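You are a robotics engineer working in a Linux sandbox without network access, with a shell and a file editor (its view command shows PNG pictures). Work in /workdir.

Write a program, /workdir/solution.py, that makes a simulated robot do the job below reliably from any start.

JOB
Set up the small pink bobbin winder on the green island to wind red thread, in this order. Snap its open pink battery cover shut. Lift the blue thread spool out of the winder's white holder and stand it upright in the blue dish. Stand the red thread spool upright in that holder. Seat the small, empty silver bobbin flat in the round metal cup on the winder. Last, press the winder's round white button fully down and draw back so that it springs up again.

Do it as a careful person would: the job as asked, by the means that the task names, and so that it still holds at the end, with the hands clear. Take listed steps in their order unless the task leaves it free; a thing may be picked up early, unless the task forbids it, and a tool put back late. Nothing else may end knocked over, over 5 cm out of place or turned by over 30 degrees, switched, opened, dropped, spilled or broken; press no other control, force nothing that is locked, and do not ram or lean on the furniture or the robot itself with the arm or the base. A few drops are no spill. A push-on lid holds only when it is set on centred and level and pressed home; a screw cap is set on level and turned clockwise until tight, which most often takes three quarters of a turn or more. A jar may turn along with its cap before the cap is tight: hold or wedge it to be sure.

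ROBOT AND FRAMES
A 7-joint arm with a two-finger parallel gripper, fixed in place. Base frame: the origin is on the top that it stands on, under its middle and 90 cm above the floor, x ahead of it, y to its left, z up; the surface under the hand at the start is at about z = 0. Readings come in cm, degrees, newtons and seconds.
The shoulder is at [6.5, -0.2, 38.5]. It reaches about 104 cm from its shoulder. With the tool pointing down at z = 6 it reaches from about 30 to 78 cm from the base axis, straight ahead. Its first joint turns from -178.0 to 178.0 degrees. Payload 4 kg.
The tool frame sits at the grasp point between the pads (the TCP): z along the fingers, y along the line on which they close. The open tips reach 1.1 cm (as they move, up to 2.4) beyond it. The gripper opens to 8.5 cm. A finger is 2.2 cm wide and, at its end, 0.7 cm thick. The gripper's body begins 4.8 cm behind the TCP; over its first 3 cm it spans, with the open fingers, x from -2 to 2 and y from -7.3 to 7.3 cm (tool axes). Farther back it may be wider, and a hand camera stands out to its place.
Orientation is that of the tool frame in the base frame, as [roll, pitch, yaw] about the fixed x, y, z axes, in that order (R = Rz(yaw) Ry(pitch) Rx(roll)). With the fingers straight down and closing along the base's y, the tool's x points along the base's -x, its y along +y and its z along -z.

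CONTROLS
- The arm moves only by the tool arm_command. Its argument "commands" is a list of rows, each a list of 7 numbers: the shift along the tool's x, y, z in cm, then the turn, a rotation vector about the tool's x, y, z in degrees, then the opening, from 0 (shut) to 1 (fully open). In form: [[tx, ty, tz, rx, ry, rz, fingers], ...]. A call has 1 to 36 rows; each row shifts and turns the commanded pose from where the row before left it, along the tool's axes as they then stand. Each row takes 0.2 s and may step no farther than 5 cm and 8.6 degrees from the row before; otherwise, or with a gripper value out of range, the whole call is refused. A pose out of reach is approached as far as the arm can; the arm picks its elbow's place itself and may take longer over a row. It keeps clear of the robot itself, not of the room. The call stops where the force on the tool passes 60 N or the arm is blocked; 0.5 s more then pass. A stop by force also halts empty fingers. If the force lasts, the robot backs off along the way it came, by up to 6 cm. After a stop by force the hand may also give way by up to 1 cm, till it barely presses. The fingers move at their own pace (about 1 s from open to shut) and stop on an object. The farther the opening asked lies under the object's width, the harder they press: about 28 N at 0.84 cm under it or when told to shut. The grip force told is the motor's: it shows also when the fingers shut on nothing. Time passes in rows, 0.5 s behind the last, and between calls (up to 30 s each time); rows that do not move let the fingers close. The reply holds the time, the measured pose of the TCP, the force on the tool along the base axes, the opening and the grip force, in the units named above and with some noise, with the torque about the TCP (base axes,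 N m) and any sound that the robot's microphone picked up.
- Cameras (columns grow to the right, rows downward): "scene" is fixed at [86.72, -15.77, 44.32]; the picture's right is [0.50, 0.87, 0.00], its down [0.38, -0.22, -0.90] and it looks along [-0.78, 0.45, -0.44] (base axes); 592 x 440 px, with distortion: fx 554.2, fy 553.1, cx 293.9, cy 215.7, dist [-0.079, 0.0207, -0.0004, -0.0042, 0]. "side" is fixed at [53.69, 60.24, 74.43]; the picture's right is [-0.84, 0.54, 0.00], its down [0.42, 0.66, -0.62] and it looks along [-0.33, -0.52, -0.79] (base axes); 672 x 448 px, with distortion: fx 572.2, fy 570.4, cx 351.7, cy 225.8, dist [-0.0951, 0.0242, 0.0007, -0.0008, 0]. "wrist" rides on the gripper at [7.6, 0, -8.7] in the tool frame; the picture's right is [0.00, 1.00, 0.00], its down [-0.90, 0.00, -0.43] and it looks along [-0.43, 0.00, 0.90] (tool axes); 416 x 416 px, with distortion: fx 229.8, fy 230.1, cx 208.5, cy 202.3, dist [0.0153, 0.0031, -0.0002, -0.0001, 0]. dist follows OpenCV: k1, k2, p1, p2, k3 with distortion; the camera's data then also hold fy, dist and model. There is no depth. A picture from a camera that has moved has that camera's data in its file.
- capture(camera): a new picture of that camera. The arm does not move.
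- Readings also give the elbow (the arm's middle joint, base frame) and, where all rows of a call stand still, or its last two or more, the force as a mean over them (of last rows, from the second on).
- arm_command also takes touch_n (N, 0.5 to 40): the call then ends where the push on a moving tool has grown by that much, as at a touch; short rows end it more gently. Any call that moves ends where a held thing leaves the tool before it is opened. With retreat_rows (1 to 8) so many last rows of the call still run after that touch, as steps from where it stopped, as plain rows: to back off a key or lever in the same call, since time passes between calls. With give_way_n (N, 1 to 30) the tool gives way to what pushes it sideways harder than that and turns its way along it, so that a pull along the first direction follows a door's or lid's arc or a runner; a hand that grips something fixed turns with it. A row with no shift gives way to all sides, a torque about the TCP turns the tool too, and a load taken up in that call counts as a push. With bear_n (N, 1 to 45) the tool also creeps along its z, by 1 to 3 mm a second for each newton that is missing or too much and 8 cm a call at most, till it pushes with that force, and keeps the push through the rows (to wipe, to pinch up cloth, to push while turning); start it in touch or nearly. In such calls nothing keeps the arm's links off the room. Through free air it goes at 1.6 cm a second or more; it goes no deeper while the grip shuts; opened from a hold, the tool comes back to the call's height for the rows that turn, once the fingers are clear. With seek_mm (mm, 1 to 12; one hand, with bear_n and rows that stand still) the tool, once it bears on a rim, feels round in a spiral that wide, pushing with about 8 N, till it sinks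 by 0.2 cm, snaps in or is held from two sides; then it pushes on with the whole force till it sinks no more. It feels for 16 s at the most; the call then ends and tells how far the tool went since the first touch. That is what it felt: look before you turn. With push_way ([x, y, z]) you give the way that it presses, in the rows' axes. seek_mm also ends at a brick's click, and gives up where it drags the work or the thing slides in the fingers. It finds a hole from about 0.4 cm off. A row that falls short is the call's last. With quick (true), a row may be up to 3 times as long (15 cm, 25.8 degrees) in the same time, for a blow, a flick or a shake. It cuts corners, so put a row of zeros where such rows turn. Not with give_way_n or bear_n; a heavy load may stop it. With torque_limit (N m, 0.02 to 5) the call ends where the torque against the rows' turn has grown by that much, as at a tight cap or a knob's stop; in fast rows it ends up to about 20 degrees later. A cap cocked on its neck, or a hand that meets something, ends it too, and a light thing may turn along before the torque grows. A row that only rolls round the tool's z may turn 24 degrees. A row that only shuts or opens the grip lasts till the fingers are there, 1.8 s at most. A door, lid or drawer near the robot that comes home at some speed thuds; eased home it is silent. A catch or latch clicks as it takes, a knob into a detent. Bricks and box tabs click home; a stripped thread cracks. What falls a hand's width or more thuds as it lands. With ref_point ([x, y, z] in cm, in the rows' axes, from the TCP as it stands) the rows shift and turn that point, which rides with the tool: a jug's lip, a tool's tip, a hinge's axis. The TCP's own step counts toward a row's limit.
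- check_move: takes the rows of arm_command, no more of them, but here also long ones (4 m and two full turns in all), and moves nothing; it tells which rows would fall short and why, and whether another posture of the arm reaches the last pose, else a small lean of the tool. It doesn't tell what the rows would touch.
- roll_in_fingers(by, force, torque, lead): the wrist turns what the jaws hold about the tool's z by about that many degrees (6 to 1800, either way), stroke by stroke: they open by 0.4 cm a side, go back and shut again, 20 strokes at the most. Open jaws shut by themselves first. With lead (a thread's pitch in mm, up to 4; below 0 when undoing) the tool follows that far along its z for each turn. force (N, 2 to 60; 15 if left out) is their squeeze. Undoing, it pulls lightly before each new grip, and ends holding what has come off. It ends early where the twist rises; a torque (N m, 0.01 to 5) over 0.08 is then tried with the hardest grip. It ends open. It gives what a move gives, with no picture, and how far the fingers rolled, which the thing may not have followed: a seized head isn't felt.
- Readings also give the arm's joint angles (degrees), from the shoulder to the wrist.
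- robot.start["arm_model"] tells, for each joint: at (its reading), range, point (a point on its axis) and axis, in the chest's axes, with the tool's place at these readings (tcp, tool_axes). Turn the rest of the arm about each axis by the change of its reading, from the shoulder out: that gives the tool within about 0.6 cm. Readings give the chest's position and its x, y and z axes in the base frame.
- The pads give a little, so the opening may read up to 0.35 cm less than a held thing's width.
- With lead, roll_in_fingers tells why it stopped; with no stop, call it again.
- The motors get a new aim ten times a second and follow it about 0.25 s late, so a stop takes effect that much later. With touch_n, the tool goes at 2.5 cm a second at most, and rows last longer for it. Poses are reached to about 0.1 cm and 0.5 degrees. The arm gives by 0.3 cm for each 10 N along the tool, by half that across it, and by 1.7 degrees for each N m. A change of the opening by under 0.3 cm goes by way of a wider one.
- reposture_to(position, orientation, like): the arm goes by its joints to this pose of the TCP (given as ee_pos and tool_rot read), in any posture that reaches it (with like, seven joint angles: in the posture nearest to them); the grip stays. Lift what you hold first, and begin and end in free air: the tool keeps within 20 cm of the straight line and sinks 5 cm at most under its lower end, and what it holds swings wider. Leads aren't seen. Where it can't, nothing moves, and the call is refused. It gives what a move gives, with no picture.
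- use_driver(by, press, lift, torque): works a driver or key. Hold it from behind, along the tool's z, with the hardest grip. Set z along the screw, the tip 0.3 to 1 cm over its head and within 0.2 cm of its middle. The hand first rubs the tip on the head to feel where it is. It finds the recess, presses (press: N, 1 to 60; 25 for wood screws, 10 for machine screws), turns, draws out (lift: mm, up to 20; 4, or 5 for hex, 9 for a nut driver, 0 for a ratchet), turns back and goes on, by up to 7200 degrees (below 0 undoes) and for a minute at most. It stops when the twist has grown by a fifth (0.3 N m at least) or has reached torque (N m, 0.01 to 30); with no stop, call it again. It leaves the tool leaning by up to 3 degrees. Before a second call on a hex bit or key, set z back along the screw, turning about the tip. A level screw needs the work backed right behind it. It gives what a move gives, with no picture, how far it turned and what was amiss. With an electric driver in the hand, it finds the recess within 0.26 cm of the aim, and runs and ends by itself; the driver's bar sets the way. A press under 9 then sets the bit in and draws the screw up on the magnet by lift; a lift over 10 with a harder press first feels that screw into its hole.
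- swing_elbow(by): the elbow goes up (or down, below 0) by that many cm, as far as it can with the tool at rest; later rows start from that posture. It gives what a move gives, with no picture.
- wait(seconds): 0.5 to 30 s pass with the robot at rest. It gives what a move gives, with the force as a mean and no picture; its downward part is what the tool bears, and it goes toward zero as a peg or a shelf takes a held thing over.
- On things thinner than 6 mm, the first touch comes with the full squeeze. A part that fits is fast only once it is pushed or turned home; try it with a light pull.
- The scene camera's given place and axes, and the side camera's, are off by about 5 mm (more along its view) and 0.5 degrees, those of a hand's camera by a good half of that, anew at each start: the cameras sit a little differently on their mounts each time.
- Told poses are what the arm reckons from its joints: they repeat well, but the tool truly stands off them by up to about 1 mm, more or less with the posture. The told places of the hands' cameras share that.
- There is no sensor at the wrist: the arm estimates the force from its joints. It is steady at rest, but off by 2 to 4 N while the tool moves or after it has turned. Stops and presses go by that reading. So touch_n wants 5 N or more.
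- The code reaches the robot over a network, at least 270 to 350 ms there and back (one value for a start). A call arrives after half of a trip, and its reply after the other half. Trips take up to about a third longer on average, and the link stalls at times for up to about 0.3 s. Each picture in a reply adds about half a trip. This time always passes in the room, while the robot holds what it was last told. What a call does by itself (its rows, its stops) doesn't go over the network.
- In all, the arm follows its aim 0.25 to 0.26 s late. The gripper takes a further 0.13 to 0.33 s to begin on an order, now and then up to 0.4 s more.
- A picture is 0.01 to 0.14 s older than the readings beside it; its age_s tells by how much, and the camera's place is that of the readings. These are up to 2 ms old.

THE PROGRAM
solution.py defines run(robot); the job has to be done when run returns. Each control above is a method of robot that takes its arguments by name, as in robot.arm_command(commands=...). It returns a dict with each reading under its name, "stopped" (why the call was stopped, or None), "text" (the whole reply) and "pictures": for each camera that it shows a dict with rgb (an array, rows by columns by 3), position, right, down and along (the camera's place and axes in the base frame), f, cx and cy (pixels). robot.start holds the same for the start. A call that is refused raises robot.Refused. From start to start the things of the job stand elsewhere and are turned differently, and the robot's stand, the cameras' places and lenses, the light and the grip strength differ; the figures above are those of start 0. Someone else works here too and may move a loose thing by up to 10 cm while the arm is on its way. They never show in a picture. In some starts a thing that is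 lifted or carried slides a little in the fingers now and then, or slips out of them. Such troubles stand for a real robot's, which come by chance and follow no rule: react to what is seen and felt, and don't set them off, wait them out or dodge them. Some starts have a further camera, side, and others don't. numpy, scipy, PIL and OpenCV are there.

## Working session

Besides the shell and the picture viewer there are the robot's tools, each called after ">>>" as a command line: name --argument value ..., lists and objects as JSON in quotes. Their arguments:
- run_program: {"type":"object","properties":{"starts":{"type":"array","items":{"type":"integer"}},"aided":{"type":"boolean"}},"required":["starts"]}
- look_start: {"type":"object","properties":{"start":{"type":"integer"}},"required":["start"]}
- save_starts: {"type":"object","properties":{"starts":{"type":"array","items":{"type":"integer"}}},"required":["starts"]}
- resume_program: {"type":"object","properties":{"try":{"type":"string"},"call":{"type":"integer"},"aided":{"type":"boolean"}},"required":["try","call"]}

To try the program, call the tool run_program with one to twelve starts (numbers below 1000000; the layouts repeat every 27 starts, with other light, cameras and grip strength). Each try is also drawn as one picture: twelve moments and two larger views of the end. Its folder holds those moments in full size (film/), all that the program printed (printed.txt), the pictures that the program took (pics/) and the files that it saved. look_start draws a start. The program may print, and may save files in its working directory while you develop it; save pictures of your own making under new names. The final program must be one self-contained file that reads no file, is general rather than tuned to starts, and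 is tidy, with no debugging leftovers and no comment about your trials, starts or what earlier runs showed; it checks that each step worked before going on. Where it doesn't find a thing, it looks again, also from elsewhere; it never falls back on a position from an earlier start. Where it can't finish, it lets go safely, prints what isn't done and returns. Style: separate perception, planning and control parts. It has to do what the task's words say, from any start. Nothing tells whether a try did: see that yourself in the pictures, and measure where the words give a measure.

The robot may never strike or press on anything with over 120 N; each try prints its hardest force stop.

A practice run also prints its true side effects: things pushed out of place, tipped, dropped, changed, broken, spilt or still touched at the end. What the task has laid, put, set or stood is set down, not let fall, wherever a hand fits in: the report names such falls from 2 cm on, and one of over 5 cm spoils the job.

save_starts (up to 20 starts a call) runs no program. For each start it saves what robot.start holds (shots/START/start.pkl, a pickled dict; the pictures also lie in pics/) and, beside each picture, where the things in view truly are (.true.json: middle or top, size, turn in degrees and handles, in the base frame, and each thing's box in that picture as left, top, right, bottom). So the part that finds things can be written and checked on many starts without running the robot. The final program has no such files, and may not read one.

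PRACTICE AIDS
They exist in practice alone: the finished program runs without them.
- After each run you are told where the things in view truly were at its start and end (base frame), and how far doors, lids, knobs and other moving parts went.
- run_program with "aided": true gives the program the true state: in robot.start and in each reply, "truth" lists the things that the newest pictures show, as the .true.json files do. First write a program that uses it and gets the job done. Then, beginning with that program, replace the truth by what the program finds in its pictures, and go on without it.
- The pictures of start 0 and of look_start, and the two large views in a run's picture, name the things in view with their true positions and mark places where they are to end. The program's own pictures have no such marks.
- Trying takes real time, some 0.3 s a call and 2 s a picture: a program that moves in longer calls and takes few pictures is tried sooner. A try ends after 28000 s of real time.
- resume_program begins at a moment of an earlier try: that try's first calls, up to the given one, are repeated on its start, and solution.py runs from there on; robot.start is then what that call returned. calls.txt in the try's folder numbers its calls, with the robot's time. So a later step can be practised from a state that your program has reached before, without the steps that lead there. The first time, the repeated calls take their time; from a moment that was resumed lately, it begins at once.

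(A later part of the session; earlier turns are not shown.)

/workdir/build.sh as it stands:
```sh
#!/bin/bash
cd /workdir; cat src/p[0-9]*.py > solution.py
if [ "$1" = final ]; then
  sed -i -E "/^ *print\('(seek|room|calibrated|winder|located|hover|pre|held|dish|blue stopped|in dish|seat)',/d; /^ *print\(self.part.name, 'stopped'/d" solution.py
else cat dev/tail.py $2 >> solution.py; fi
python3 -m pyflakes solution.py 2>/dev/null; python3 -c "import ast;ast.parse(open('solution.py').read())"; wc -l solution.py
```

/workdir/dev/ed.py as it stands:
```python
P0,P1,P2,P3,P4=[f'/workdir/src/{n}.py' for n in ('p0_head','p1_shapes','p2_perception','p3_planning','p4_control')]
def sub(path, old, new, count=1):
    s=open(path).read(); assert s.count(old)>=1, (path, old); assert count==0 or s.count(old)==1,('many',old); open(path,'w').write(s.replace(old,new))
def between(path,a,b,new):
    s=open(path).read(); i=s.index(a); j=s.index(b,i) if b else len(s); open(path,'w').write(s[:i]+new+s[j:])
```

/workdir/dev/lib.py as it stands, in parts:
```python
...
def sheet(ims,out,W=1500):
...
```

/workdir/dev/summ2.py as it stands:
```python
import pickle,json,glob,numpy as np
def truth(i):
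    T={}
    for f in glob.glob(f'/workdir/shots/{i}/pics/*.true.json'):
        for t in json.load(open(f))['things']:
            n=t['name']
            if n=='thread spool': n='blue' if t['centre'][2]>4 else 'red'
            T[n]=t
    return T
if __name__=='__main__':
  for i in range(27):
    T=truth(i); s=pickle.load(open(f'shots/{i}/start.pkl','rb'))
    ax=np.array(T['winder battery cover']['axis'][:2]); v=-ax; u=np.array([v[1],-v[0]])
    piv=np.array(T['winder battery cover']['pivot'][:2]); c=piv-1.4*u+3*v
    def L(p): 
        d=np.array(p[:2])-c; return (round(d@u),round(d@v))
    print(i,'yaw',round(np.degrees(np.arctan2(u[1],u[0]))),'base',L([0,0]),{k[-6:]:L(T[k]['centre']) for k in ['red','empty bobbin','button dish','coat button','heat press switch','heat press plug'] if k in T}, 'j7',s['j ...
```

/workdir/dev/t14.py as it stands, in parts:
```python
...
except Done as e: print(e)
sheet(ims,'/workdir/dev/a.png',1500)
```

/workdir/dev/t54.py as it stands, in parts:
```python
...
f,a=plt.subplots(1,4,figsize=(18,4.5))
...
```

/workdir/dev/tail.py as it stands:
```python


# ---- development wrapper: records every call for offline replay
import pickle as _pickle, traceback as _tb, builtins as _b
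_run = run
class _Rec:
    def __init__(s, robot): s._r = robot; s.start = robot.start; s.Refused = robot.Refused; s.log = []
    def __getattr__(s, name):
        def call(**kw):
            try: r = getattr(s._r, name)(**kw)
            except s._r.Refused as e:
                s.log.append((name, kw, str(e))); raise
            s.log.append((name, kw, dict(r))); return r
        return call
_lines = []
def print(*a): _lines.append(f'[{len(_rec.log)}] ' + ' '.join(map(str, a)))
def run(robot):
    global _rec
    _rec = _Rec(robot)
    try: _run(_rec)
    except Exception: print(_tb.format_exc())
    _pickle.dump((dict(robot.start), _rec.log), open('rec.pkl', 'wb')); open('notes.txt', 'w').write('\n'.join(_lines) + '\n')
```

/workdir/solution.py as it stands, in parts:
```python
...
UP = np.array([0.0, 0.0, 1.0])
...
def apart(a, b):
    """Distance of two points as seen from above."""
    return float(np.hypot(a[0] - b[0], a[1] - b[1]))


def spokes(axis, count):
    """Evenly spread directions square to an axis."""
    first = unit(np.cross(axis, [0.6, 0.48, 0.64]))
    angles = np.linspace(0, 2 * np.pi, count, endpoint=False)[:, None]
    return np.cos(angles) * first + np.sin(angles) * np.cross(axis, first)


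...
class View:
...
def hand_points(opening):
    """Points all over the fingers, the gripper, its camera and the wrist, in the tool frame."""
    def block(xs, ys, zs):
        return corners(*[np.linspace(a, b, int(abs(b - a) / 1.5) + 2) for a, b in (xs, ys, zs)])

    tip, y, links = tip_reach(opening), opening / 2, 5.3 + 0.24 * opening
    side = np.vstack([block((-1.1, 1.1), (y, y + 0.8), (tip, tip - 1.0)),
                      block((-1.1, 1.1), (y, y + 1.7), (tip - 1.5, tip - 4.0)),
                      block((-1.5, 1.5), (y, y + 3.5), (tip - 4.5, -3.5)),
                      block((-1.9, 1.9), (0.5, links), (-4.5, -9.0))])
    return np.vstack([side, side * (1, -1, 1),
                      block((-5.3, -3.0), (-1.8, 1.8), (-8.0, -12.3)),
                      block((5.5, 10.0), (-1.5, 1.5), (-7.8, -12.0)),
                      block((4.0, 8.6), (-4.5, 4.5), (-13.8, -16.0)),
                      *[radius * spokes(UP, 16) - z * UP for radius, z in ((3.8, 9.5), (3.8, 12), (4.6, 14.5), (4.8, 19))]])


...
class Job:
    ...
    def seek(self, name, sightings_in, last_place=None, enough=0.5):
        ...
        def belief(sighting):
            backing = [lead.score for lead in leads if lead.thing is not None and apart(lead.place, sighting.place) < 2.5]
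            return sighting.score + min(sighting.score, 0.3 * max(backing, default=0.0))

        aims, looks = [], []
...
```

```bash
cd /workdir; PYTHONPATH=dev python3 - <<'E'
from ed import *
s=open(P2).read(); open(P2,'w').write(s.rstrip('\n')+'\n\n\n')
sub(P3,'''    return np.vstack([side, side * (1, -1, 1),
''','''    wrist = [radius * spokes(UP, 16) - z * UP for radius, z in ((3.8, 9.5), (3.8, 12), (4.6, 14.5), (4.8, 19))]
    return np.vstack([side, side * (1, -1, 1),
''')
sub(P3,'''                      block((4.0, 8.6), (-4.5, 4.5), (-13.8, -16.0)),
                      *[radius * spokes(UP, 16) - z * UP for radius, z in ((3.8, 9.5), (3.8, 12), (4.6, 14.5), (4.8, 19))]])
''','''                      block((4.0, 8.6), (-4.5, 4.5), (-13.8, -16.0)), *wrist])
''')
sub(P4,'''            backing = [lead.score for lead in leads if lead.thing is not None and apart(lead.place, sighting.place) < 2.5]
''','''            backing = [lead.score for lead in leads
                       if lead.thing is not None and apart(lead.place, sighting.place) < 2.5]
''')
E
./build.sh final; awk 'length>120' solution.py; python3 -c "
import solution as s; print(s.hand_points(5).shape)"; rm -rf __pycache__; md5sum solution.py
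python3 -c "
import random; random.seed(7)
for ks in ([18,1,21,20,0,5,8,9,11,17,22,25],[2,3,4,6,7,10,12,13,14,15,16,19]): print([27*random.randrange(4000,36000)+k for k in ks])"
```

```text
1860 solution.py
(694, 3)
ba9d7352adcf47e5f3bb0cea6adf29c6  solution.py
[394515, 946594, 241482, 457319, 683883, 150719, 172079, 834606, 582104, 191285, 431536, 623617]
[159302, 912846, 556933, 297951, 141163, 184042, 491655, 477967, 169817, 320937, 188260, 595531]
```

>>> run_program --starts '[394515,946594,241482,457319,683883,150719,172079,834606,582104,191285,431536,623617]'

```text
start 394515: the program ran to its end; ended at 561 s after 239 calls; force stops 0; side effects: none; picture: runs/027_start394515/film.png
truly, at the start (base frame, cm): winder battery cover middle [54.7, 8.5, 7.2], turned to 90.0 degrees (shut 0.0, open 90.0); thread spool middle [53.3, 4.9, 6.1], turned 45.0 degrees; button dish middle [25.0, 24.7, 1.8], turned -67.0 degrees; thread spool middle [68.2, 7.6, 2.5], turned 124.0 degrees; winder spool holder top [53.3, 4.9, 3.6], turned 135.0 degrees; empty bobbin middle [44.7, 35.6, 0.6], turned -157.0 degrees; inside of the winder spindle top [47.0, 11.3, 4.1], turned 135.0 degrees; winder button middle [49.7, 14.5, 3.9], slid to -0.0 (shut 0.0, open 0.3); winder spindle middle [47.0, 11.3, 4.1], turned to 0.0 degrees (shut 0.0, open 360.0); rechargeable battery middle [55.3, 9.2, 4.3], turned 135.0 degrees; coat button middle [55.6, -13.2, 0.2], turned 45.0 degrees; bobbin winder middle [51.4, 9.4, 3.0], turned 135.0 degrees; heat press plug middle [70.9, 13.2, 12.7], turned -135.0 degrees
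truly, at the end (base frame, cm): winder battery cover middle [55.9, 9.6, 5.0], turned to -0.0 degrees (shut 0.0, open 90.0); thread spool middle [25.1, 24.7, 2.9], turned 60.0 degrees; button dish middle [25.0, 24.7, 1.8], turned -67.0 degrees; thread spool middle [53.3, 5.0, 6.1], turned -116.0 degrees; winder spool holder top [53.3, 4.9, 3.6], turned 135.0 degrees; empty bobbin middle [46.9, 11.4, 4.7], turned -76.0 degrees; inside of the winder spindle top [47.0, 11.3, 4.1], turned 135.0 degrees; winder button middle [49.7, 14.5, 3.9], slid to -0.0 (shut 0.0, open 0.3); winder spindle middle [47.0, 11.3, 4.1], turned to 10084.0 degrees (shut 0.0, open 360.0); heat press plug middle [70.9, 13.2, 12.7], turned -135.0 degrees; bobbin winder middle [51.4, 9.4, 3.0], turned 135.0 degrees; heat press cord middle [68.3, 19.5, 2.5]; heat press switch middle [56.4, 40.7, 15.9], turned to -0.0 degrees (shut 0.0, open 50.0); coat button middle [55.6, -13.2, 0.2], turned 45.0 degrees; heat press dial middle [52.7, 44.4, 5.5], turned to 0.0 degrees (shut 0.0, open 180.0); heat press middle [72.3, 46.1, 8.5], turned -135.0 degrees
truly, parts that move: winder battery cover turns from 0 (shut) to 90 (open) degrees: 90 at the start, -0 to 90 on the way, -0 at the end; winder button slides from 0 (shut) to 3 (open) mm: -0 at the start, -0 to 3.1 on the way, -0 at the end; winder spindle turns from 0 (shut) to 360 (open) degrees: 0 at the start, -0.2 to 10084 on the way, 10084 at the end; heat press switch turns from 0 (shut) to 50 (open) degrees: -0 at the start, -0 to -0 on the way, -0 at the end; heat press dial turns from 0 (shut) to 180 (open) degrees: 0 at the start, 0 to 0 on the way, 0 at the end; heat press lid turns from 0 (shut) to 58 (open) degrees: 57.7 at the start,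 57.7 to 57.7 on the way, 57.7 at the end; winder battery bay spring slides from 0 (shut) to 3 (open) mm: 1.7 at the start, 1.7 to 1.7 on the way, 1.7 at the end; top island drawer slides from 0 (shut) to 408 (open) mm: 0 at the start, 0 to 0 on the way, 0 at the end
Setback: the arm didn't get where it was sent (stopped in row 11: the force on the tool changed by as much as was asked; the commanded pose now lies on the row's line, as far along as the tool got).
The winder is set up.

start 946594: the program ran to its end; ended at 517 s after 232 calls; force stops 0; side effects: none; picture: runs/027_start946594/film.png
truly, at the start (base frame, cm): winder battery cover middle [44.7, -2.9, 7.2], turned to 90.0 degrees (shut 0.0, open 90.0); thread spool middle [41.2, -4.4, 6.1], turned 0.0 degrees; button dish middle [49.8, 25.1, 1.8], turned -41.0 degrees; thread spool middle [53.1, -27.5, 2.5], turned -167.0 degrees; winder spool holder top [41.2, -4.4, 3.6], turned 90.0 degrees; empty bobbin middle [37.9, 19.4, 0.6], turned 53.0 degrees; inside of the winder spindle top [41.2, 4.6, 4.1], turned 90.0 degrees; winder button middle [45.4, 4.9, 3.9], slid to -0.0 (shut 0.0, open 0.3); heat press plug middle [59.5, -25.8, 12.7], turned 180.0 degrees; heat press cord middle [62.1, -19.5, 2.5]; rechargeable battery middle [45.6, -2.8, 4.3], turned 90.0 degrees; heat press switch middle [68.6, 3.9, 15.9], turned to -0.0 degrees (shut 0.0, open 50.0); bobbin winder middle [43.0, 0.1, 3.0], turned 90.0 degrees; winder spindle middle [41.2, 4.6, 4.1], turned to 0.0 degrees (shut 0.0, open 360.0); coat button middle [30.0, -18.9, 0.2], turned 0.0 degrees; heat press lid middle [89.0, -5.0, 28.5], turned to 57.7 degrees (shut 0.0, open 58.0)
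truly, at the end (base frame, cm): winder battery cover middle [46.3, -2.9, 5.0], turned to -0.0 degrees (shut 0.0, open 90.0); thread spool middle [49.7, 25.0, 2.9], turned 0.0 degrees; button dish middle [49.8, 25.1, 1.8], turned -41.0 degrees; thread spool middle [41.2, -4.3, 6.1], turned -18.0 degrees; winder spool holder top [41.2, -4.4, 3.6], turned 90.0 degrees; empty bobbin middle [41.3, 4.6, 4.7], turned 53.0 degrees; inside of the winder spindle top [41.2, 4.6, 4.1], turned 90.0 degrees; winder button middle [45.4, 4.9, 3.9], slid to -0.0 (shut 0.0, open 0.3); winder spindle middle [41.2, 4.6, 4.1], turned to 10200.9 degrees (shut 0.0, open 360.0); bobbin winder middle [43.0, 0.1, 3.0], turned 90.0 degrees; heat press switch middle [68.6, 3.9, 15.9], turned to -0.0 degrees (shut 0.0, open 50.0); heat press dial middle [68.6, 9.1, 5.5], turned to 0.0 degrees (shut 0.0, open 180.0); heat press plug middle [59.5, -25.8, 12.7], turned 180.0 degrees; heat press cord middle [62.1, -19.5, 2.5]; coat button middle [30.0, -18.9, 0.2], turned 0.0 degrees; heat press middle [83.7, -3.5, 8.5], turned -180.0 degrees
truly, parts that move: winder battery cover turns from 0 (shut) to 90 (open) degrees: 90 at the start, -0 to 90 on the way, -0 at the end; winder button slides from 0 (shut) to 3 (open) mm: -0 at the start, -0 to 3.1 on the way, -0 at the end; heat press switch turns from 0 (shut) to 50 (open) degrees: -0 at the start, -0 to -0 on the way, -0 at the end; winder spindle turns from 0 (shut) to 360 (open) degrees: 0 at the start, 0 to 10200.9 on the way, 10200.9 at the end; heat press lid turns from 0 (shut) to 58 (open) degrees: 57.7 at the start, 57.7 to 57.7 on the way, 57.7 at the end; heat press dial turns from 0 (shut) to 180 (open) degrees: 0 at the start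, 0 to 0 on the way, 0 at the end; winder battery bay spring slides from 0 (shut) to 3 (open) mm: 1.7 at the start, 1.7 to 1.7 on the way, 1.7 at the end; top island drawer slides from 0 (shut) to 408 (open) mm: 0 at the start, 0 to 0 on the way, 0 at the end
Setback: the red spool isn't between the fingers.
The winder is set up.

start 241482: the program ran to its end; ended at 369 s after 170 calls; force stops 0; side effects: none; picture: runs/027_start241482/film.png
truly, at the start (base frame, cm): winder battery cover middle [44.7, -3.6, 7.2], turned to 90.0 degrees (shut 0.0, open 90.0); thread spool middle [41.2, -5.1, 6.1], turned 0.0 degrees; button dish middle [30.4, 26.0, 1.8], turned -13.0 degrees; thread spool middle [55.9, -20.5, 2.5], turned -58.0 degrees; winder spool holder top [41.2, -5.1, 3.6], turned 90.0 degrees; empty bobbin middle [49.1, 13.4, 0.6], turned 111.0 degrees; inside of the winder spindle top [41.2, 3.9, 4.1], turned 90.0 degrees; winder button middle [45.4, 4.2, 3.9], slid to -0.0 (shut 0.0, open 0.3); heat press plug middle [59.5, -25.8, 12.7], turned 180.0 degrees; heat press cord middle [62.1, -19.5, 2.5]; coat button middle [30.0, -19.6, 0.2], turned 0.0 degrees; bobbin winder middle [43.0, -0.6, 3.0], turned 90.0 degrees; clothes hanger middle [41.0, -32.7, 79.8], turned 90.0 degrees; heat press switch middle [68.6, 3.9, 15.9], turned to -0.0 degrees (shut 0.0, open 50.0); winder spindle middle [41.2, 3.9, 4.1], turned to 0.0 degrees (shut 0.0, open 360.0); clothes hanger middle [60.0, -32.6, 79.8], turned 90.0 degrees
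truly, at the end (base frame, cm): winder battery cover middle [46.3, -3.6, 5.0], turned to -0.0 degrees (shut 0.0, open 90.0); thread spool middle [30.4, 25.9, 2.9], turned 1.0 degrees; button dish middle [30.4, 26.0, 1.8], turned -13.0 degrees; thread spool middle [41.1, -5.0, 6.1], turned 48.0 degrees; winder spool holder top [41.2, -5.1, 3.6], turned 90.0 degrees; empty bobbin middle [41.3, 4.0, 4.7], turned 101.0 degrees; inside of the winder spindle top [41.2, 3.9, 4.1], turned 90.0 degrees; winder button middle [45.4, 4.2, 3.9], slid to -0.0 (shut 0.0, open 0.3); winder spindle middle [41.2, 3.9, 4.1], turned to 9724.8 degrees (shut 0.0, open 360.0); bobbin winder middle [43.0, -0.6, 3.0], turned 90.0 degrees; heat press switch middle [68.6, 3.9, 15.9], turned to -0.0 degrees (shut 0.0, open 50.0); heat press dial middle [68.6, 9.1, 5.5], turned to 0.0 degrees (shut 0.0, open 180.0); heat press plug middle [59.5, -25.8, 12.7], turned 180.0 degrees; heat press cord middle [62.1, -19.5, 2.5]; coat button middle [30.0, -19.6, 0.2], turned 0.0 degrees; heat press middle [83.7, -3.5, 8.5], turned -180.0 degrees
truly, parts that move: winder battery cover turns from 0 (shut) to 90 (open) degrees: 90 at the start, -0 to 90 on the way, -0 at the end; winder button slides from 0 (shut) to 3 (open) mm: -0 at the start, -0 to 3.1 on the way, -0 at the end; heat press switch turns from 0 (shut) to 50 (open) degrees: -0 at the start, -0 to -0 on the way, -0 at the end; winder spindle turns from 0 (shut) to 360 (open) degrees: 0 at the start, 0 to 9724.8 on the way, 9724.8 at the end; heat press dial turns from 0 (shut) to 180 (open) degrees: 0 at the start, 0 to 0 on the way, 0 at the end; winder battery bay spring slides from 0 (shut) to 3 (open) mm: 1.7 at the start, 1.7 to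 1.7 on the way, 1.7 at the end; heat press lid turns from 0 (shut) to 58 (open) degrees: 57.7 at the start, 57.7 to 57.7 on the way, 57.7 at the end; top island drawer slides from 0 (shut) to 408 (open) mm: 0 at the start, 0 to 0 on the way, 0 at the end
The winder is set up.

start 457319: the program ran to its end; ended at 474 s after 208 calls; force stops 0; side effects: none; picture: runs/027_start457319/film.png
truly, at the start (base frame, cm): winder battery cover middle [33.2, 30.0, 7.2], turned to 90.0 degrees (shut 0.0, open 90.0); thread spool middle [31.8, 26.5, 6.1], turned 45.0 degrees; button dish middle [29.1, 65.8, 1.8], turned -39.0 degrees; thread spool middle [46.3, 3.0, 2.5], turned 57.0 degrees; winder spool holder top [31.8, 26.5, 3.6], turned 135.0 degrees; empty bobbin middle [13.4, 23.0, 0.6], turned 40.0 degrees; inside of the winder spindle top [25.4, 32.9, 4.1], turned 135.0 degrees; winder button middle [28.2, 36.1, 3.9], slid to -0.0 (shut 0.0, open 0.3); heat press switch middle [45.8, 51.3, 15.9], turned to -0.0 degrees (shut 0.0, open 50.0); heat press dial middle [42.1, 55.0, 5.5], turned to 0.0 degrees (shut 0.0, open 180.0); winder spindle middle [25.4, 32.9, 4.1], turned to 0.0 degrees (shut 0.0, open 360.0); rechargeable battery middle [33.8, 30.7, 4.3], turned 135.0 degrees; bobbin winder middle [29.8, 31.0, 3.0], turned 135.0 degrees; heat press middle [61.7, 56.7, 8.5], turned -135.0 degrees; heat press lid middle [66.5, 59.4, 28.5], turned to 57.7 degrees (shut 0.0, open 58.0); heat press cord middle [57.7, 30.1, 2.5]
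truly, at the end (base frame, cm): winder battery cover middle [34.3, 31.2, 5.0], turned to -0.0 degrees (shut 0.0, open 90.0); thread spool middle [29.0, 65.7, 2.9], turned 0.0 degrees; button dish middle [29.1, 65.8, 1.8], turned -39.0 degrees; thread spool middle [31.7, 26.5, 6.1], turned 27.0 degrees; winder spool holder top [31.8, 26.5, 3.6], turned 135.0 degrees; empty bobbin middle [25.3, 32.9, 4.7], turned -40.0 degrees; inside of the winder spindle top [25.4, 32.9, 4.1], turned 135.0 degrees; winder button middle [28.2, 36.1, 3.9], slid to -0.0 (shut 0.0, open 0.3); winder spindle middle [25.4, 32.9, 4.1], turned to 10076.6 degrees (shut 0.0, open 360.0); bobbin winder middle [29.9, 31.0, 3.0], turned 135.0 degrees; heat press switch middle [45.8, 51.3, 15.9], turned to -0.0 degrees (shut 0.0, open 50.0); heat press dial middle [42.1, 55.0, 5.5], turned to 0.0 degrees (shut 0.0, open 180.0); heat press plug middle [60.3, 23.8, 12.7], turned -135.0 degrees; heat press cord middle [57.7, 30.1, 2.5]; heat press middle [61.7, 56.7, 8.5], turned -135.0 degrees; heat press lid middle [66.5, 59.4, 28.5], turned to 57.7 degrees (shut 0.0, open 58.0)
truly, parts that move: winder battery cover turns from 0 (shut) to 90 (open) degrees: 90 at the start, -0 to 90 on the way, -0 at the end; winder button slides from 0 (shut) to 3 (open) mm: -0 at the start, -0 to 3.1 on the way, -0 at the end; heat press switch turns from 0 (shut) to 50 (open) degrees: -0 at the start, -0 to -0 on the way, -0 at the end; heat press dial turns from 0 (shut) to 180 (open) degrees: 0 at the start, 0 to 0 on the way, 0 at the end; winder spindle turns from 0 (shut) to 360 (open) degrees: 0 at the start, -0.8 to 10076.6 on the way, 10076.6 at the end; heat press lid turns from 0 (shut) to 58 (open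) degrees: 57.7 at the start, 57.7 to 57.7 on the way, 57.7 at the end; winder battery bay spring slides from 0 (shut) to 3 (open) mm: 1.7 at the start, 1.7 to 1.7 on the way, 1.7 at the end; top island drawer slides from 0 (shut) to 408 (open) mm: 0 at the start, 0 to 0 on the way, 0 at the end
Setback: the bobbin isn't between the fingers.
The winder is set up.

start 683883: the program ran to its end; ended at 422 s after 183 calls; force stops 0; side effects: none; picture: runs/027_start683883/film.png
truly, at the start (base frame, cm): winder battery cover middle [44.7, 15.4, 7.2], turned to 90.0 degrees (shut 0.0, open 90.0); thread spool middle [41.2, 13.9, 6.1], turned 0.0 degrees; button dish middle [27.2, 30.8, 1.8], turned 161.0 degrees; thread spool middle [53.5, 17.2, 2.5], turned 162.0 degrees; winder spool holder top [41.2, 13.9, 3.6], turned 90.0 degrees; empty bobbin middle [24.8, 16.0, 0.6], turned 166.0 degrees; inside of the winder spindle top [41.2, 22.9, 4.1], turned 90.0 degrees; winder button middle [45.4, 23.2, 3.9], slid to -0.0 (shut 0.0, open 0.3); winder spindle middle [41.2, 22.9, 4.1], turned to 0.0 degrees (shut 0.0, open 360.0); bobbin winder middle [43.0, 18.4, 3.0], turned 90.0 degrees; rechargeable battery middle [45.6, 15.5, 4.3], turned 90.0 degrees
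truly, at the end (base frame, cm): winder battery cover middle [46.3, 15.4, 5.0], turned to -0.0 degrees (shut 0.0, open 90.0); thread spool middle [27.3, 30.8, 2.9], turned 32.0 degrees; button dish middle [27.2, 30.8, 1.8], turned 161.0 degrees; thread spool middle [41.3, 13.9, 6.1], turned -110.0 degrees; winder spool holder top [41.2, 13.9, 3.6], turned 90.0 degrees; empty bobbin middle [41.3, 23.0, 4.7], turned 26.0 degrees; inside of the winder spindle top [41.2, 22.9, 4.1], turned 90.0 degrees; winder button middle [45.4, 23.2, 3.9], slid to -0.0 (shut 0.0, open 0.3); winder spindle middle [41.2, 22.9, 4.1], turned to 10076.5 degrees (shut 0.0, open 360.0); bobbin winder middle [43.0, 18.4, 3.0], turned 90.0 degrees; heat press switch middle [68.6, 13.9, 15.9], turned to -0.0 degrees (shut 0.0, open 50.0); heat press dial middle [68.6, 19.1, 5.5], turned to 0.0 degrees (shut 0.0, open 180.0); coat button middle [30.0, -0.6, 0.2], turned 0.0 degrees; heat press plug middle [59.5, -15.8, 12.7], turned 180.0 degrees; heat press cord middle [62.1, -9.5, 2.5]; heat press middle [83.7, 6.5, 8.5], turned -180.0 degrees
truly, parts that move: winder battery cover turns from 0 (shut) to 90 (open) degrees: 90 at the start, -0 to 90 on the way, -0 at the end; winder button slides from 0 (shut) to 3 (open) mm: -0 at the start, -0 to 3.1 on the way, -0 at the end; winder spindle turns from 0 (shut) to 360 (open) degrees: 0 at the start, -0.6 to 10076.5 on the way, 10076.5 at the end; heat press switch turns from 0 (shut) to 50 (open) degrees: -0 at the start, -0 to -0 on the way, -0 at the end; heat press dial turns from 0 (shut) to 180 (open) degrees: 0 at the start, 0 to 0 on the way, 0 at the end; winder battery bay spring slides from 0 (shut) to 3 (open) mm: 1.7 at the start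, 1.7 to 1.7 on the way, 1.7 at the end
The winder is set up.

start 150719: the program ran to its end; ended at 408 s after 188 calls; force stops 0; side effects: none; picture: runs/027_start150719/film.png
truly, at the start (base frame, cm): winder battery cover middle [35.2, -28.0, 7.2], turned to 90.0 degrees (shut 0.0, open 90.0); thread spool middle [31.7, -26.6, 6.1], turned -45.0 degrees; button dish middle [52.5, -16.0, 1.8], turned -150.0 degrees; thread spool middle [22.7, -23.4, 2.5], turned -145.0 degrees; winder spool holder top [31.7, -26.6, 3.6], turned 45.0 degrees; empty bobbin middle [44.1, 4.6, 0.6], turned -37.0 degrees; inside of the winder spindle top [38.1, -20.2, 4.1], turned 45.0 degrees; winder button middle [41.2, -23.0, 3.9], slid to -0.0 (shut 0.0, open 0.3); winder spindle middle [38.1, -20.2, 4.1], turned to 0.0 degrees (shut 0.0, open 360.0); heat press switch middle [58.4, -38.7, 15.9], turned to -0.0 degrees (shut 0.0, open 50.0); bobbin winder middle [36.1, -24.7, 3.0], turned 45.0 degrees; rechargeable battery middle [35.9, -28.6, 4.3], turned 45.0 degrees; heat press dial middle [62.1, -35.0, 5.5], turned to 0.0 degrees (shut 0.0, open 180.0)
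truly, at the end (base frame, cm): winder battery cover middle [36.3, -29.1, 5.0], turned to -0.0 degrees (shut 0.0, open 90.0); thread spool middle [52.4, -16.1, 2.9], turned -54.0 degrees; button dish middle [52.5, -16.0, 1.8], turned -150.0 degrees; thread spool middle [31.7, -26.5, 6.1], turned -40.0 degrees; winder spool holder top [31.7, -26.6, 3.6], turned 45.0 degrees; empty bobbin middle [38.1, -20.3, 4.7], turned -41.0 degrees; inside of the winder spindle top [38.1, -20.3, 4.1], turned 45.0 degrees; winder button middle [41.3, -23.0, 3.9], slid to -0.0 (shut 0.0, open 0.3); winder spindle middle [38.1, -20.3, 4.1], turned to 9711.6 degrees (shut 0.0, open 360.0); bobbin winder middle [36.2, -24.7, 3.0], turned 45.0 degrees; heat press switch middle [58.4, -38.7, 15.9], turned to -0.0 degrees (shut 0.0, open 50.0); heat press plug middle [30.9, -53.2, 12.7], turned 135.0 degrees; heat press dial middle [62.1, -35.0, 5.5], turned to 0.0 degrees (shut 0.0, open 180.0); heat press cord middle [37.2, -50.6, 2.5]; coat button middle [13.5, -28.9, 0.2], turned -45.0 degrees; heat press middle [63.8, -54.6, 8.5], turned 135.0 degrees
truly, parts that move: winder battery cover turns from 0 (shut) to 90 (open) degrees: 90 at the start, -0 to 90 on the way, -0 at the end; winder button slides from 0 (shut) to 3 (open) mm: -0 at the start, -0 to 3.1 on the way, -0 at the end; winder spindle turns from 0 (shut) to 360 (open) degrees: 0 at the start, 0 to 9711.6 on the way, 9711.6 at the end; heat press switch turns from 0 (shut) to 50 (open) degrees: -0 at the start, -0 to -0 on the way, -0 at the end; heat press dial turns from 0 (shut) to 180 (open) degrees: 0 at the start, 0 to 0 on the way, 0 at the end; winder battery bay spring slides from 0 (shut) to 3 (open) mm: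 1.7 at the start, 1.7 to 1.7 on the way, 1.7 at the end; heat press lid turns from 0 (shut) to 58 (open) degrees: 57.7 at the start, 57.7 to 57.7 on the way, 57.7 at the end; top island drawer slides from 0 (shut) to 408 (open) mm: 0 at the start, 0 to 0 on the way, 0 at the end
The winder is set up.

start 172079: the program ran to its end; ended at 397 s after 177 calls; force stops 0; side effects: none; picture: runs/027_start172079/film.png
truly, at the start (base frame, cm): winder battery cover middle [33.0, 11.0, 7.2], turned to 90.0 degrees (shut 0.0, open 90.0); thread spool middle [29.5, 9.5, 6.1], turned 0.0 degrees; button dish middle [51.2, 13.6, 1.8], turned 103.0 degrees; thread spool middle [40.6, -5.7, 2.5], turned 91.0 degrees; winder spool holder top [29.5, 9.5, 3.6], turned 90.0 degrees; empty bobbin middle [20.1, 30.6, 0.6], turned 146.0 degrees; inside of the winder spindle top [29.5, 18.5, 4.1], turned 90.0 degrees; winder button middle [33.7, 18.8, 3.9], slid to -0.0 (shut 0.0, open 0.3); winder spindle middle [29.5, 18.5, 4.1], turned to 0.0 degrees (shut 0.0, open 360.0); bobbin winder middle [31.3, 14.0, 3.0], turned 90.0 degrees; rechargeable battery middle [33.9, 11.1, 4.3], turned 90.0 degrees
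truly, at the end (base frame, cm): winder battery cover middle [34.6, 11.0, 5.0], turned to -0.0 degrees (shut 0.0, open 90.0); thread spool middle [51.1, 13.6, 2.9], turned -104.0 degrees; button dish middle [51.2, 13.6, 1.8], turned 103.0 degrees; thread spool middle [29.5, 9.6, 6.1], turned -137.0 degrees; winder spool holder top [29.5, 9.5, 3.6], turned 90.0 degrees; empty bobbin middle [29.6, 18.5, 4.7], turned 69.0 degrees; inside of the winder spindle top [29.5, 18.5, 4.1], turned 90.0 degrees; winder button middle [33.7, 18.8, 3.9], slid to -0.0 (shut 0.0, open 0.3); winder spindle middle [29.5, 18.5, 4.1], turned to 10019.6 degrees (shut 0.0, open 360.0); bobbin winder middle [31.3, 14.0, 3.0], turned 90.0 degrees; coat button middle [18.3, -5.0, 0.2], turned 0.0 degrees; heat press switch middle [68.6, 13.9, 15.9], turned to -0.0 degrees (shut 0.0, open 50.0); heat press dial middle [68.6, 19.1, 5.5], turned to 0.0 degrees (shut 0.0, open 180.0); heat press plug middle [59.5, -15.8, 12.7], turned 180.0 degrees; heat press cord middle [62.1, -9.5, 2.5]
truly, parts that move: winder battery cover turns from 0 (shut) to 90 (open) degrees: 90 at the start, -0 to 90 on the way, -0 at the end; winder button slides from 0 (shut) to 3 (open) mm: -0 at the start, -0 to 3.1 on the way, -0 at the end; winder spindle turns from 0 (shut) to 360 (open) degrees: 0 at the start, -0.2 to 10019.6 on the way, 10019.6 at the end; heat press switch turns from 0 (shut) to 50 (open) degrees: -0 at the start, -0 to -0 on the way, -0 at the end; heat press dial turns from 0 (shut) to 180 (open) degrees: 0 at the start, 0 to 0 on the way, 0 at the end; winder battery bay spring slides from 0 (shut) to 3 (open) mm: 1.7 at the start, 1.7 to 1.7 on the way, 1.7 at the end; heat press lid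 turns from 0 (shut) to 58 (open) degrees: 57.7 at the start, 57.7 to 57.7 on the way, 57.7 at the end
Setback: the red spool isn't between the fingers.
The winder is set up.

start 834606: the program ran to its end; ended at 444 s after 198 calls; force stops 0; side effects: none; picture: runs/027_start834606/film.png
truly, at the start (base frame, cm): winder battery cover middle [37.1, 26.1, 7.2], turned to 90.0 degrees (shut 0.0, open 90.0); thread spool middle [35.7, 22.5, 6.1], turned 45.0 degrees; button dish middle [27.4, 43.3, 1.8], turned 45.0 degrees; thread spool middle [31.4, -5.1, 2.5], turned -155.0 degrees; winder spool holder top [35.7, 22.5, 3.6], turned 135.0 degrees; empty bobbin middle [10.3, 29.1, 0.6], turned 101.0 degrees; inside of the winder spindle top [29.4, 28.9, 4.1], turned 135.0 degrees; winder button middle [32.1, 32.1, 3.9], slid to -0.0 (shut 0.0, open 0.3); winder spindle middle [29.4, 28.9, 4.1], turned to 0.0 degrees (shut 0.0, open 360.0); bobbin winder middle [33.8, 27.0, 3.0], turned 135.0 degrees; rechargeable battery middle [37.7, 26.8, 4.3], turned 135.0 degrees
truly, at the end (base frame, cm): winder battery cover middle [38.3, 27.2, 5.0], turned to -0.0 degrees (shut 0.0, open 90.0); thread spool middle [27.5, 43.1, 2.9], turned 45.0 degrees; button dish middle [27.4, 43.3, 1.8], turned 45.0 degrees; thread spool middle [35.7, 22.6, 6.1], turned -125.0 degrees; winder spool holder top [35.7, 22.6, 3.6], turned 135.0 degrees; empty bobbin middle [29.4, 29.0, 4.7], turned -20.0 degrees; inside of the winder spindle top [29.4, 28.9, 4.1], turned 135.0 degrees; winder button middle [32.1, 32.1, 3.9], slid to -0.0 (shut 0.0, open 0.3); winder spindle middle [29.4, 28.9, 4.1], turned to 10047.5 degrees (shut 0.0, open 360.0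); bobbin winder middle [33.8, 27.0, 3.0], turned 135.0 degrees; heat press switch middle [56.4, 40.7, 15.9], turned to -0.0 degrees (shut 0.0, open 50.0); heat press dial middle [52.7, 44.4, 5.5], turned to 0.0 degrees (shut 0.0, open 180.0); coat button middle [38.0, 4.4, 0.2], turned 45.0 degrees; heat press plug middle [70.9, 13.2, 12.7], turned -135.0 degrees; heat press cord middle [68.3, 19.5, 2.5]; heat press middle [72.3, 46.1, 8.5], turned -135.0 degrees
truly, parts that move: winder battery cover turns from 0 (shut) to 90 (open) degrees: 90 at the start, -0 to 90 on the way, -0 at the end; winder button slides from 0 (shut) to 3 (open) mm: -0 at the start, -0 to 3.1 on the way, -0 at the end; winder spindle turns from 0 (shut) to 360 (open) degrees: 0 at the start, -0.8 to 10047.5 on the way, 10047.5 at the end; heat press switch turns from 0 (shut) to 50 (open) degrees: -0 at the start, -0 to -0 on the way, -0 at the end; heat press dial turns from 0 (shut) to 180 (open) degrees: 0 at the start, 0 to 0 on the way, 0 at the end; winder battery bay spring slides from 0 (shut) to 3 (open) mm: 1.7 at the start, 1.7 to 1.7 on the way, 1.7 at the end; heat press lid turns from 0 (shut) to 58 (open) degrees: 57.7 at the start, 57.7 to 57.7 on the way, 57.7 at the end; top island drawer slides from 0 (shut) to 408 (open) mm: 0 at the start, 0 to 0 on the way, 0 at the end
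The winder is set up.

start 582104: the program ran to its end; ended at 362 s after 164 calls; force stops 0; side effects: none; picture: runs/027_start582104/film.png
truly, at the start (base frame, cm): winder battery cover middle [36.3, 6.0, 7.2], turned to 90.0 degrees (shut 0.0, open 90.0); thread spool middle [32.8, 4.5, 6.1], turned 0.0 degrees; button dish middle [33.0, 28.4, 1.8], turned -87.0 degrees; thread spool middle [36.9, -6.6, 2.5], turned 166.0 degrees; winder spool holder top [32.8, 4.5, 3.6], turned 90.0 degrees; empty bobbin middle [25.7, 18.3, 0.6], turned -90.0 degrees; inside of the winder spindle top [32.8, 13.5, 4.1], turned 90.0 degrees; winder button middle [37.0, 13.8, 3.9], slid to -0.0 (shut 0.0, open 0.3); winder spindle middle [32.8, 13.5, 4.1], turned to 0.0 degrees (shut 0.0, open 360.0); heat press switch middle [63.6, 8.9, 15.9], turned to -0.0 degrees (shut 0.0, open 50.0); heat press dial middle [63.6, 14.1, 5.5], turned to 0.0 degrees (shut 0.0, open 180.0); rechargeable battery middle [37.2, 6.1, 4.3], turned 90.0 degrees; bobbin winder middle [34.6, 9.0, 3.0], turned 90.0 degrees
truly, at the end (base frame, cm): winder battery cover middle [37.9, 6.0, 5.0], turned to -0.0 degrees (shut 0.0, open 90.0); thread spool middle [33.1, 28.2, 2.9], turned 30.0 degrees; button dish middle [33.0, 28.4, 1.8], turned -87.0 degrees; thread spool middle [32.8, 4.5, 6.1], turned 165.0 degrees; winder spool holder top [32.8, 4.5, 3.6], turned 90.0 degrees; empty bobbin middle [32.7, 13.5, 4.7], turned -12.0 degrees; inside of the winder spindle top [32.8, 13.5, 4.1], turned 90.0 degrees; winder button middle [37.0, 13.8, 3.9], slid to -0.0 (shut 0.0, open 0.3); winder spindle middle [32.8, 13.5, 4.1], turned to 9904.9 degrees (shut 0.0, open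 360.0); bobbin winder middle [34.6, 9.0, 3.0], turned 90.0 degrees; heat press switch middle [63.6, 8.9, 15.9], turned to -0.0 degrees (shut 0.0, open 50.0); heat press dial middle [63.6, 14.1, 5.5], turned to 0.0 degrees (shut 0.0, open 180.0); coat button middle [21.6, -10.0, 0.2], turned 0.0 degrees; heat press plug middle [54.5, -20.8, 12.7], turned 180.0 degrees; heat press cord middle [57.1, -14.5, 2.5]; heat press middle [78.7, 1.5, 8.5], turned -180.0 degrees
truly, parts that move: winder battery cover turns from 0 (shut) to 90 (open) degrees: 90 at the start, -0 to 90 on the way, -0 at the end; winder button slides from 0 (shut) to 3 (open) mm: -0 at the start, -0 to 3.1 on the way, -0 at the end; winder spindle turns from 0 (shut) to 360 (open) degrees: 0 at the start, 0 to 9904.9 on the way, 9904.9 at the end; heat press switch turns from 0 (shut) to 50 (open) degrees: -0 at the start, -0 to -0 on the way, -0 at the end; heat press dial turns from 0 (shut) to 180 (open) degrees: 0 at the start, 0 to 0 on the way, 0 at the end; winder battery bay spring slides from 0 (shut) to 3 (open) mm: 1.7 at the start, 1.7 to 1.7 on the way, 1.7 at the end
The winder is set up.

start 191285: the program ran to its end; ended at 374 s after 172 calls; force stops 0; side effects: none; picture: runs/027_start191285/film.png
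truly, at the start (base frame, cm): winder battery cover middle [17.1, -39.0, 7.2], turned to 90.0 degrees (shut 0.0, open 90.0); thread spool middle [13.6, -37.6, 6.1], turned -45.0 degrees; button dish middle [36.4, -18.7, 1.8], turned 146.0 degrees; thread spool middle [8.1, -44.5, 2.5], turned -70.0 degrees; winder spool holder top [13.6, -37.6, 3.6], turned 45.0 degrees; empty bobbin middle [0.0, -26.3, 0.6], turned 102.0 degrees; inside of the winder spindle top [20.0, -31.2, 4.1], turned 45.0 degrees; winder button middle [23.1, -34.0, 3.9], slid to -0.0 (shut 0.0, open 0.3); heat press switch middle [47.8, -42.2, 15.9], turned to -0.0 degrees (shut 0.0, open 50.0); heat press dial middle [51.5, -38.5, 5.5], turned to 0.0 degrees (shut 0.0, open 180.0); winder spindle middle [20.0, -31.2, 4.1], turned to 0.0 degrees (shut 0.0, open 360.0); heat press lid middle [55.9, -62.9, 28.5], turned to 57.7 degrees (shut 0.0, open 58.0); rechargeable battery middle [17.8, -39.6, 4.3], turned 45.0 degrees; heat press middle [53.2, -58.1, 8.5], turned 135.0 degrees; heat press plug middle [20.3, -56.7, 12.7], turned 135.0 degrees; bobbin winder middle [18.0, -35.7, 3.0], turned 45.0 degrees
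truly, at the end (base frame, cm): winder battery cover middle [18.2, -40.2, 5.0], turned to -0.0 degrees (shut 0.0, open 90.0); thread spool middle [36.4, -18.8, 2.9], turned -31.0 degrees; button dish middle [36.4, -18.7, 1.8], turned 146.0 degrees; thread spool middle [13.6, -37.6, 6.1], turned 95.0 degrees; winder spool holder top [13.6, -37.6, 3.6], turned 45.0 degrees; empty bobbin middle [20.0, -31.2, 4.7], turned 115.0 degrees; inside of the winder spindle top [20.0, -31.3, 4.1], turned 45.0 degrees; winder button middle [23.1, -34.0, 3.9], slid to -0.0 (shut 0.0, open 0.3); winder spindle middle [20.0, -31.3, 4.1], turned to 9766.9 degrees (shut 0.0, open 360.0); bobbin winder middle [18.0, -35.7, 3.0], turned 45.0 degrees; heat press plug middle [20.3, -56.7, 12.7], turned 135.0 degrees; heat press cord middle [26.6, -54.1, 2.5]; heat press switch middle [47.8, -42.2, 15.9], turned to -0.0 degrees (shut 0.0, open 50.0); coat button middle [-4.6, -40.0, 0.2], turned -45.0 degrees; heat press dial middle [51.5, -38.5, 5.5], turned to 0.0 degrees (shut 0.0, open 180.0); heat press middle [53.2, -58.1, 8.5], turned 135.0 degrees
truly, parts that move: winder battery cover turns from 0 (shut) to 90 (open) degrees: 90 at the start, -0 to 90 on the way, -0 at the end; winder button slides from 0 (shut) to 3 (open) mm: -0 at the start, -0 to 3.1 on the way, -0 at the end; heat press switch turns from 0 (shut) to 50 (open) degrees: -0 at the start, -0 to -0 on the way, -0 at the end; heat press dial turns from 0 (shut) to 180 (open) degrees: 0 at the start, 0 to 0 on the way, 0 at the end; winder spindle turns from 0 (shut) to 360 (open) degrees: 0 at the start, -0.7 to 9766.9 on the way, 9766.9 at the end; heat press lid turns from 0 (shut) to 58 (open) degrees: 57.7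 at the start, 57.7 to 57.7 on the way, 57.7 at the end; winder battery bay spring slides from 0 (shut) to 3 (open) mm: 1.7 at the start, 1.7 to 1.7 on the way, 1.7 at the end
The winder is set up.

start 431536: the program ran to its end; ended at 416 s after 187 calls; force stops 0; side effects: none; picture: runs/027_start431536/film.png
truly, at the start (base frame, cm): winder battery cover middle [4.2, -39.7, 7.2], turned to 90.0 degrees (shut 0.0, open 90.0); thread spool middle [2.7, -36.2, 6.1], turned -90.0 degrees; button dish middle [26.0, -42.3, 1.8], turned 94.0 degrees; thread spool middle [0.6, -28.7, 2.5], turned 37.0 degrees; winder spool holder top [2.7, -36.2, 3.6], turned 0.0 degrees; empty bobbin middle [34.8, -12.6, 0.6], turned 22.0 degrees; inside of the winder spindle top [11.7, -36.2, 4.1], turned 0.0 degrees; winder button middle [12.0, -40.4, 3.9], slid to -0.0 (shut 0.0, open 0.3); heat press plug middle [-15.8, -54.5, 12.7], turned 90.0 degrees; heat press cord middle [-9.5, -57.1, 2.5]; coat button middle [-11.8, -25.0, 0.2], turned -90.0 degrees; rechargeable battery middle [4.3, -40.6, 4.3], turned 0.0 degrees; bobbin winder middle [7.2, -38.0, 3.0], turned 0.0 degrees; winder spindle middle [11.7, -36.2, 4.1], turned to 0.0 degrees (shut 0.0, open 360.0); heat press switch middle [13.9, -63.6, 15.9], turned to -0.0 degrees (shut 0.0, open 50.0)
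truly, at the end (base frame, cm): winder battery cover middle [4.2, -41.3, 5.0], turned to -0.0 degrees (shut 0.0, open 90.0); thread spool middle [26.0, -42.7, 2.9], turned -1.0 degrees; button dish middle [26.0, -42.3, 1.8], turned 94.0 degrees; thread spool middle [2.7, -36.2, 6.1], turned -38.0 degrees; winder spool holder top [2.7, -36.2, 3.6], turned 0.0 degrees; empty bobbin middle [11.7, -36.2, 4.7], turned -16.0 degrees; inside of the winder spindle top [11.7, -36.2, 4.1], turned 0.0 degrees; winder button middle [12.0, -40.4, 3.9], slid to -0.0 (shut 0.0, open 0.3); winder spindle middle [11.7, -36.2, 4.1], turned to 9681.8 degrees (shut 0.0, open 360.0); bobbin winder middle [7.2, -38.0, 3.0], turned 0.0 degrees; heat press switch middle [13.9, -63.6, 15.9], turned to -0.0 degrees (shut 0.0, open 50.0); heat press plug middle [-15.8, -54.5, 12.7], turned 90.0 degrees; heat press dial middle [19.1, -63.6, 5.5], turned to 0.0 degrees (shut 0.0, open 180.0); heat press cord middle [-9.5, -57.1, 2.5]; coat button middle [-11.8, -25.0, 0.2], turned -90.0 degrees; heat press middle [6.5, -78.7, 8.5], turned 90.0 degrees
truly, parts that move: winder battery cover turns from 0 (shut) to 90 (open) degrees: 90 at the start, -0 to 90 on the way, -0 at the end; winder button slides from 0 (shut) to 3 (open) mm: -0 at the start, -0 to 3.1 on the way, -0 at the end; winder spindle turns from 0 (shut) to 360 (open) degrees: 0 at the start, 0 to 9681.8 on the way, 9681.8 at the end; heat press switch turns from 0 (shut) to 50 (open) degrees: -0 at the start, -0 to -0 on the way, -0 at the end; heat press dial turns from 0 (shut) to 180 (open) degrees: 0 at the start, 0 to 0 on the way, 0 at the end; heat press lid turns from 0 (shut) to 58 (open) degrees: 57.7 at the start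, 57.7 to 57.7 on the way, 57.7 at the end; winder battery bay spring slides from 0 (shut) to 3 (open) mm: 1.7 at the start, 1.7 to 1.7 on the way, 1.7 at the end; top island drawer slides from 0 (shut) to 408 (open) mm: 0 at the start, 0 to 0 on the way, 0 at the end
The winder is set up.

start 623617: the program ran to its end; ended at 398 s after 186 calls; force stops 0; side effects: none; picture: runs/027_start623617/film.png
truly, at the start (base frame, cm): winder battery cover middle [28.0, -35.2, 7.2], turned to 90.0 degrees (shut 0.0, open 90.0); thread spool middle [24.5, -33.8, 6.1], turned -45.0 degrees; button dish middle [43.1, -8.4, 1.8], turned 25.0 degrees; thread spool middle [16.3, -25.2, 2.5], turned 71.0 degrees; winder spool holder top [24.5, -33.8, 3.6], turned 45.0 degrees; empty bobbin middle [18.0, -20.2, 0.6], turned 148.0 degrees; inside of the winder spindle top [30.8, -27.4, 4.1], turned 45.0 degrees; winder button middle [34.0, -30.2, 3.9], slid to -0.0 (shut 0.0, open 0.3); heat press plug middle [23.9, -60.3, 12.7], turned 135.0 degrees; heat press cord middle [30.1, -57.7, 2.5]; coat button middle [6.3, -36.1, 0.2], turned -45.0 degrees; bobbin winder middle [28.9, -31.9, 3.0], turned 45.0 degrees; winder spindle middle [30.8, -27.4, 4.1], turned to 0.0 degrees (shut 0.0, open 360.0); heat press switch middle [51.3, -45.8, 15.9], turned to -0.0 degrees (shut 0.0, open 50.0)
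truly, at the end (base frame, cm): winder battery cover middle [29.1, -36.3, 5.0], turned to -0.0 degrees (shut 0.0, open 90.0); thread spool middle [43.2, -8.6, 2.9], turned 30.0 degrees; button dish middle [43.1, -8.4, 1.8], turned 25.0 degrees; thread spool middle [24.5, -33.7, 6.1], turned 42.0 degrees; winder spool holder top [24.5, -33.8, 3.6], turned 45.0 degrees; empty bobbin middle [30.9, -27.4, 4.7], turned 133.0 degrees; inside of the winder spindle top [30.9, -27.4, 4.1], turned 45.0 degrees; winder button middle [34.0, -30.2, 3.9], slid to -0.0 (shut 0.0, open 0.3); winder spindle middle [30.9, -27.4, 4.1], turned to 10100.1 degrees (shut 0.0, open 360.0); bobbin winder middle [28.9, -31.9, 3.0], turned 45.0 degrees; heat press switch middle [51.3, -45.8, 15.9], turned to -0.0 degrees (shut 0.0, open 50.0); heat press plug middle [23.9, -60.3, 12.7], turned 135.0 degrees; heat press dial middle [55.0, -42.1, 5.5], turned to 0.0 degrees (shut 0.0, open 180.0); heat press cord middle [30.1, -57.7, 2.5]; coat button middle [6.3, -36.1, 0.2], turned -45.0 degrees; heat press middle [56.8, -61.7, 8.5], turned 135.0 degrees
truly, parts that move: winder battery cover turns from 0 (shut) to 90 (open) degrees: 90 at the start, -0 to 90 on the way, -0 at the end; winder button slides from 0 (shut) to 3 (open) mm: -0 at the start, -0 to 3.1 on the way, -0 at the end; winder spindle turns from 0 (shut) to 360 (open) degrees: 0 at the start, 0 to 10100.1 on the way, 10100.1 at the end; heat press switch turns from 0 (shut) to 50 (open) degrees: -0 at the start, -0 to -0 on the way, -0 at the end; heat press dial turns from 0 (shut) to 180 (open) degrees: 0 at the start, 0 to 0 on the way, 0 at the end; heat press lid turns from 0 (shut) to 58 (open) degrees: 57.7 at the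 start, 57.7 to 57.7 on the way, 57.7 at the end; winder battery bay spring slides from 0 (shut) to 3 (open) mm: 1.7 at the start, 1.7 to 1.7 on the way, 1.7 at the end
The winder is set up.
```

```bash
cd /workdir; md5sum solution.py; ls runs/027_start946594/film | tr '\n' ' '; ls runs/027_start946594/pics | tail -4; cat > dev/t62.py <<'E'
from lib import *
import json, os
from PIL import Image
ims=[]
for d in sorted(glob.glob(f'/workdir/runs/{sys.argv[1]}_start*')):
    P=sorted(glob.glob(d+'/pics/*wrist.png')); im=np.array(Image.open(P[-1]).convert('RGB'))[:300]
    im=cv2.resize(im,None,fx=.66,fy=.66,interpolation=cv2.INTER_AREA); cv2.putText(im,d.split('start')[-1],(3,14),0,.5,(0,0,255),2); ims.append(im)
sheet(ims,'/workdir/dev/a.png',1670)
E
cd dev; python3 t62.py 027
```

```text
ba9d7352adcf47e5f3bb0cea6adf29c6  solution.py
00_0s.png 01_19s.png 02_47s.png 03_83s.png 04_104s.png 05_132s.png 06_174s.png 07_214s.png 08_262s.png 09_358s.png 10_440s.png 11_517s.png 260_wrist.json
260_wrist.png
270_wrist.json
270_wrist.png
```

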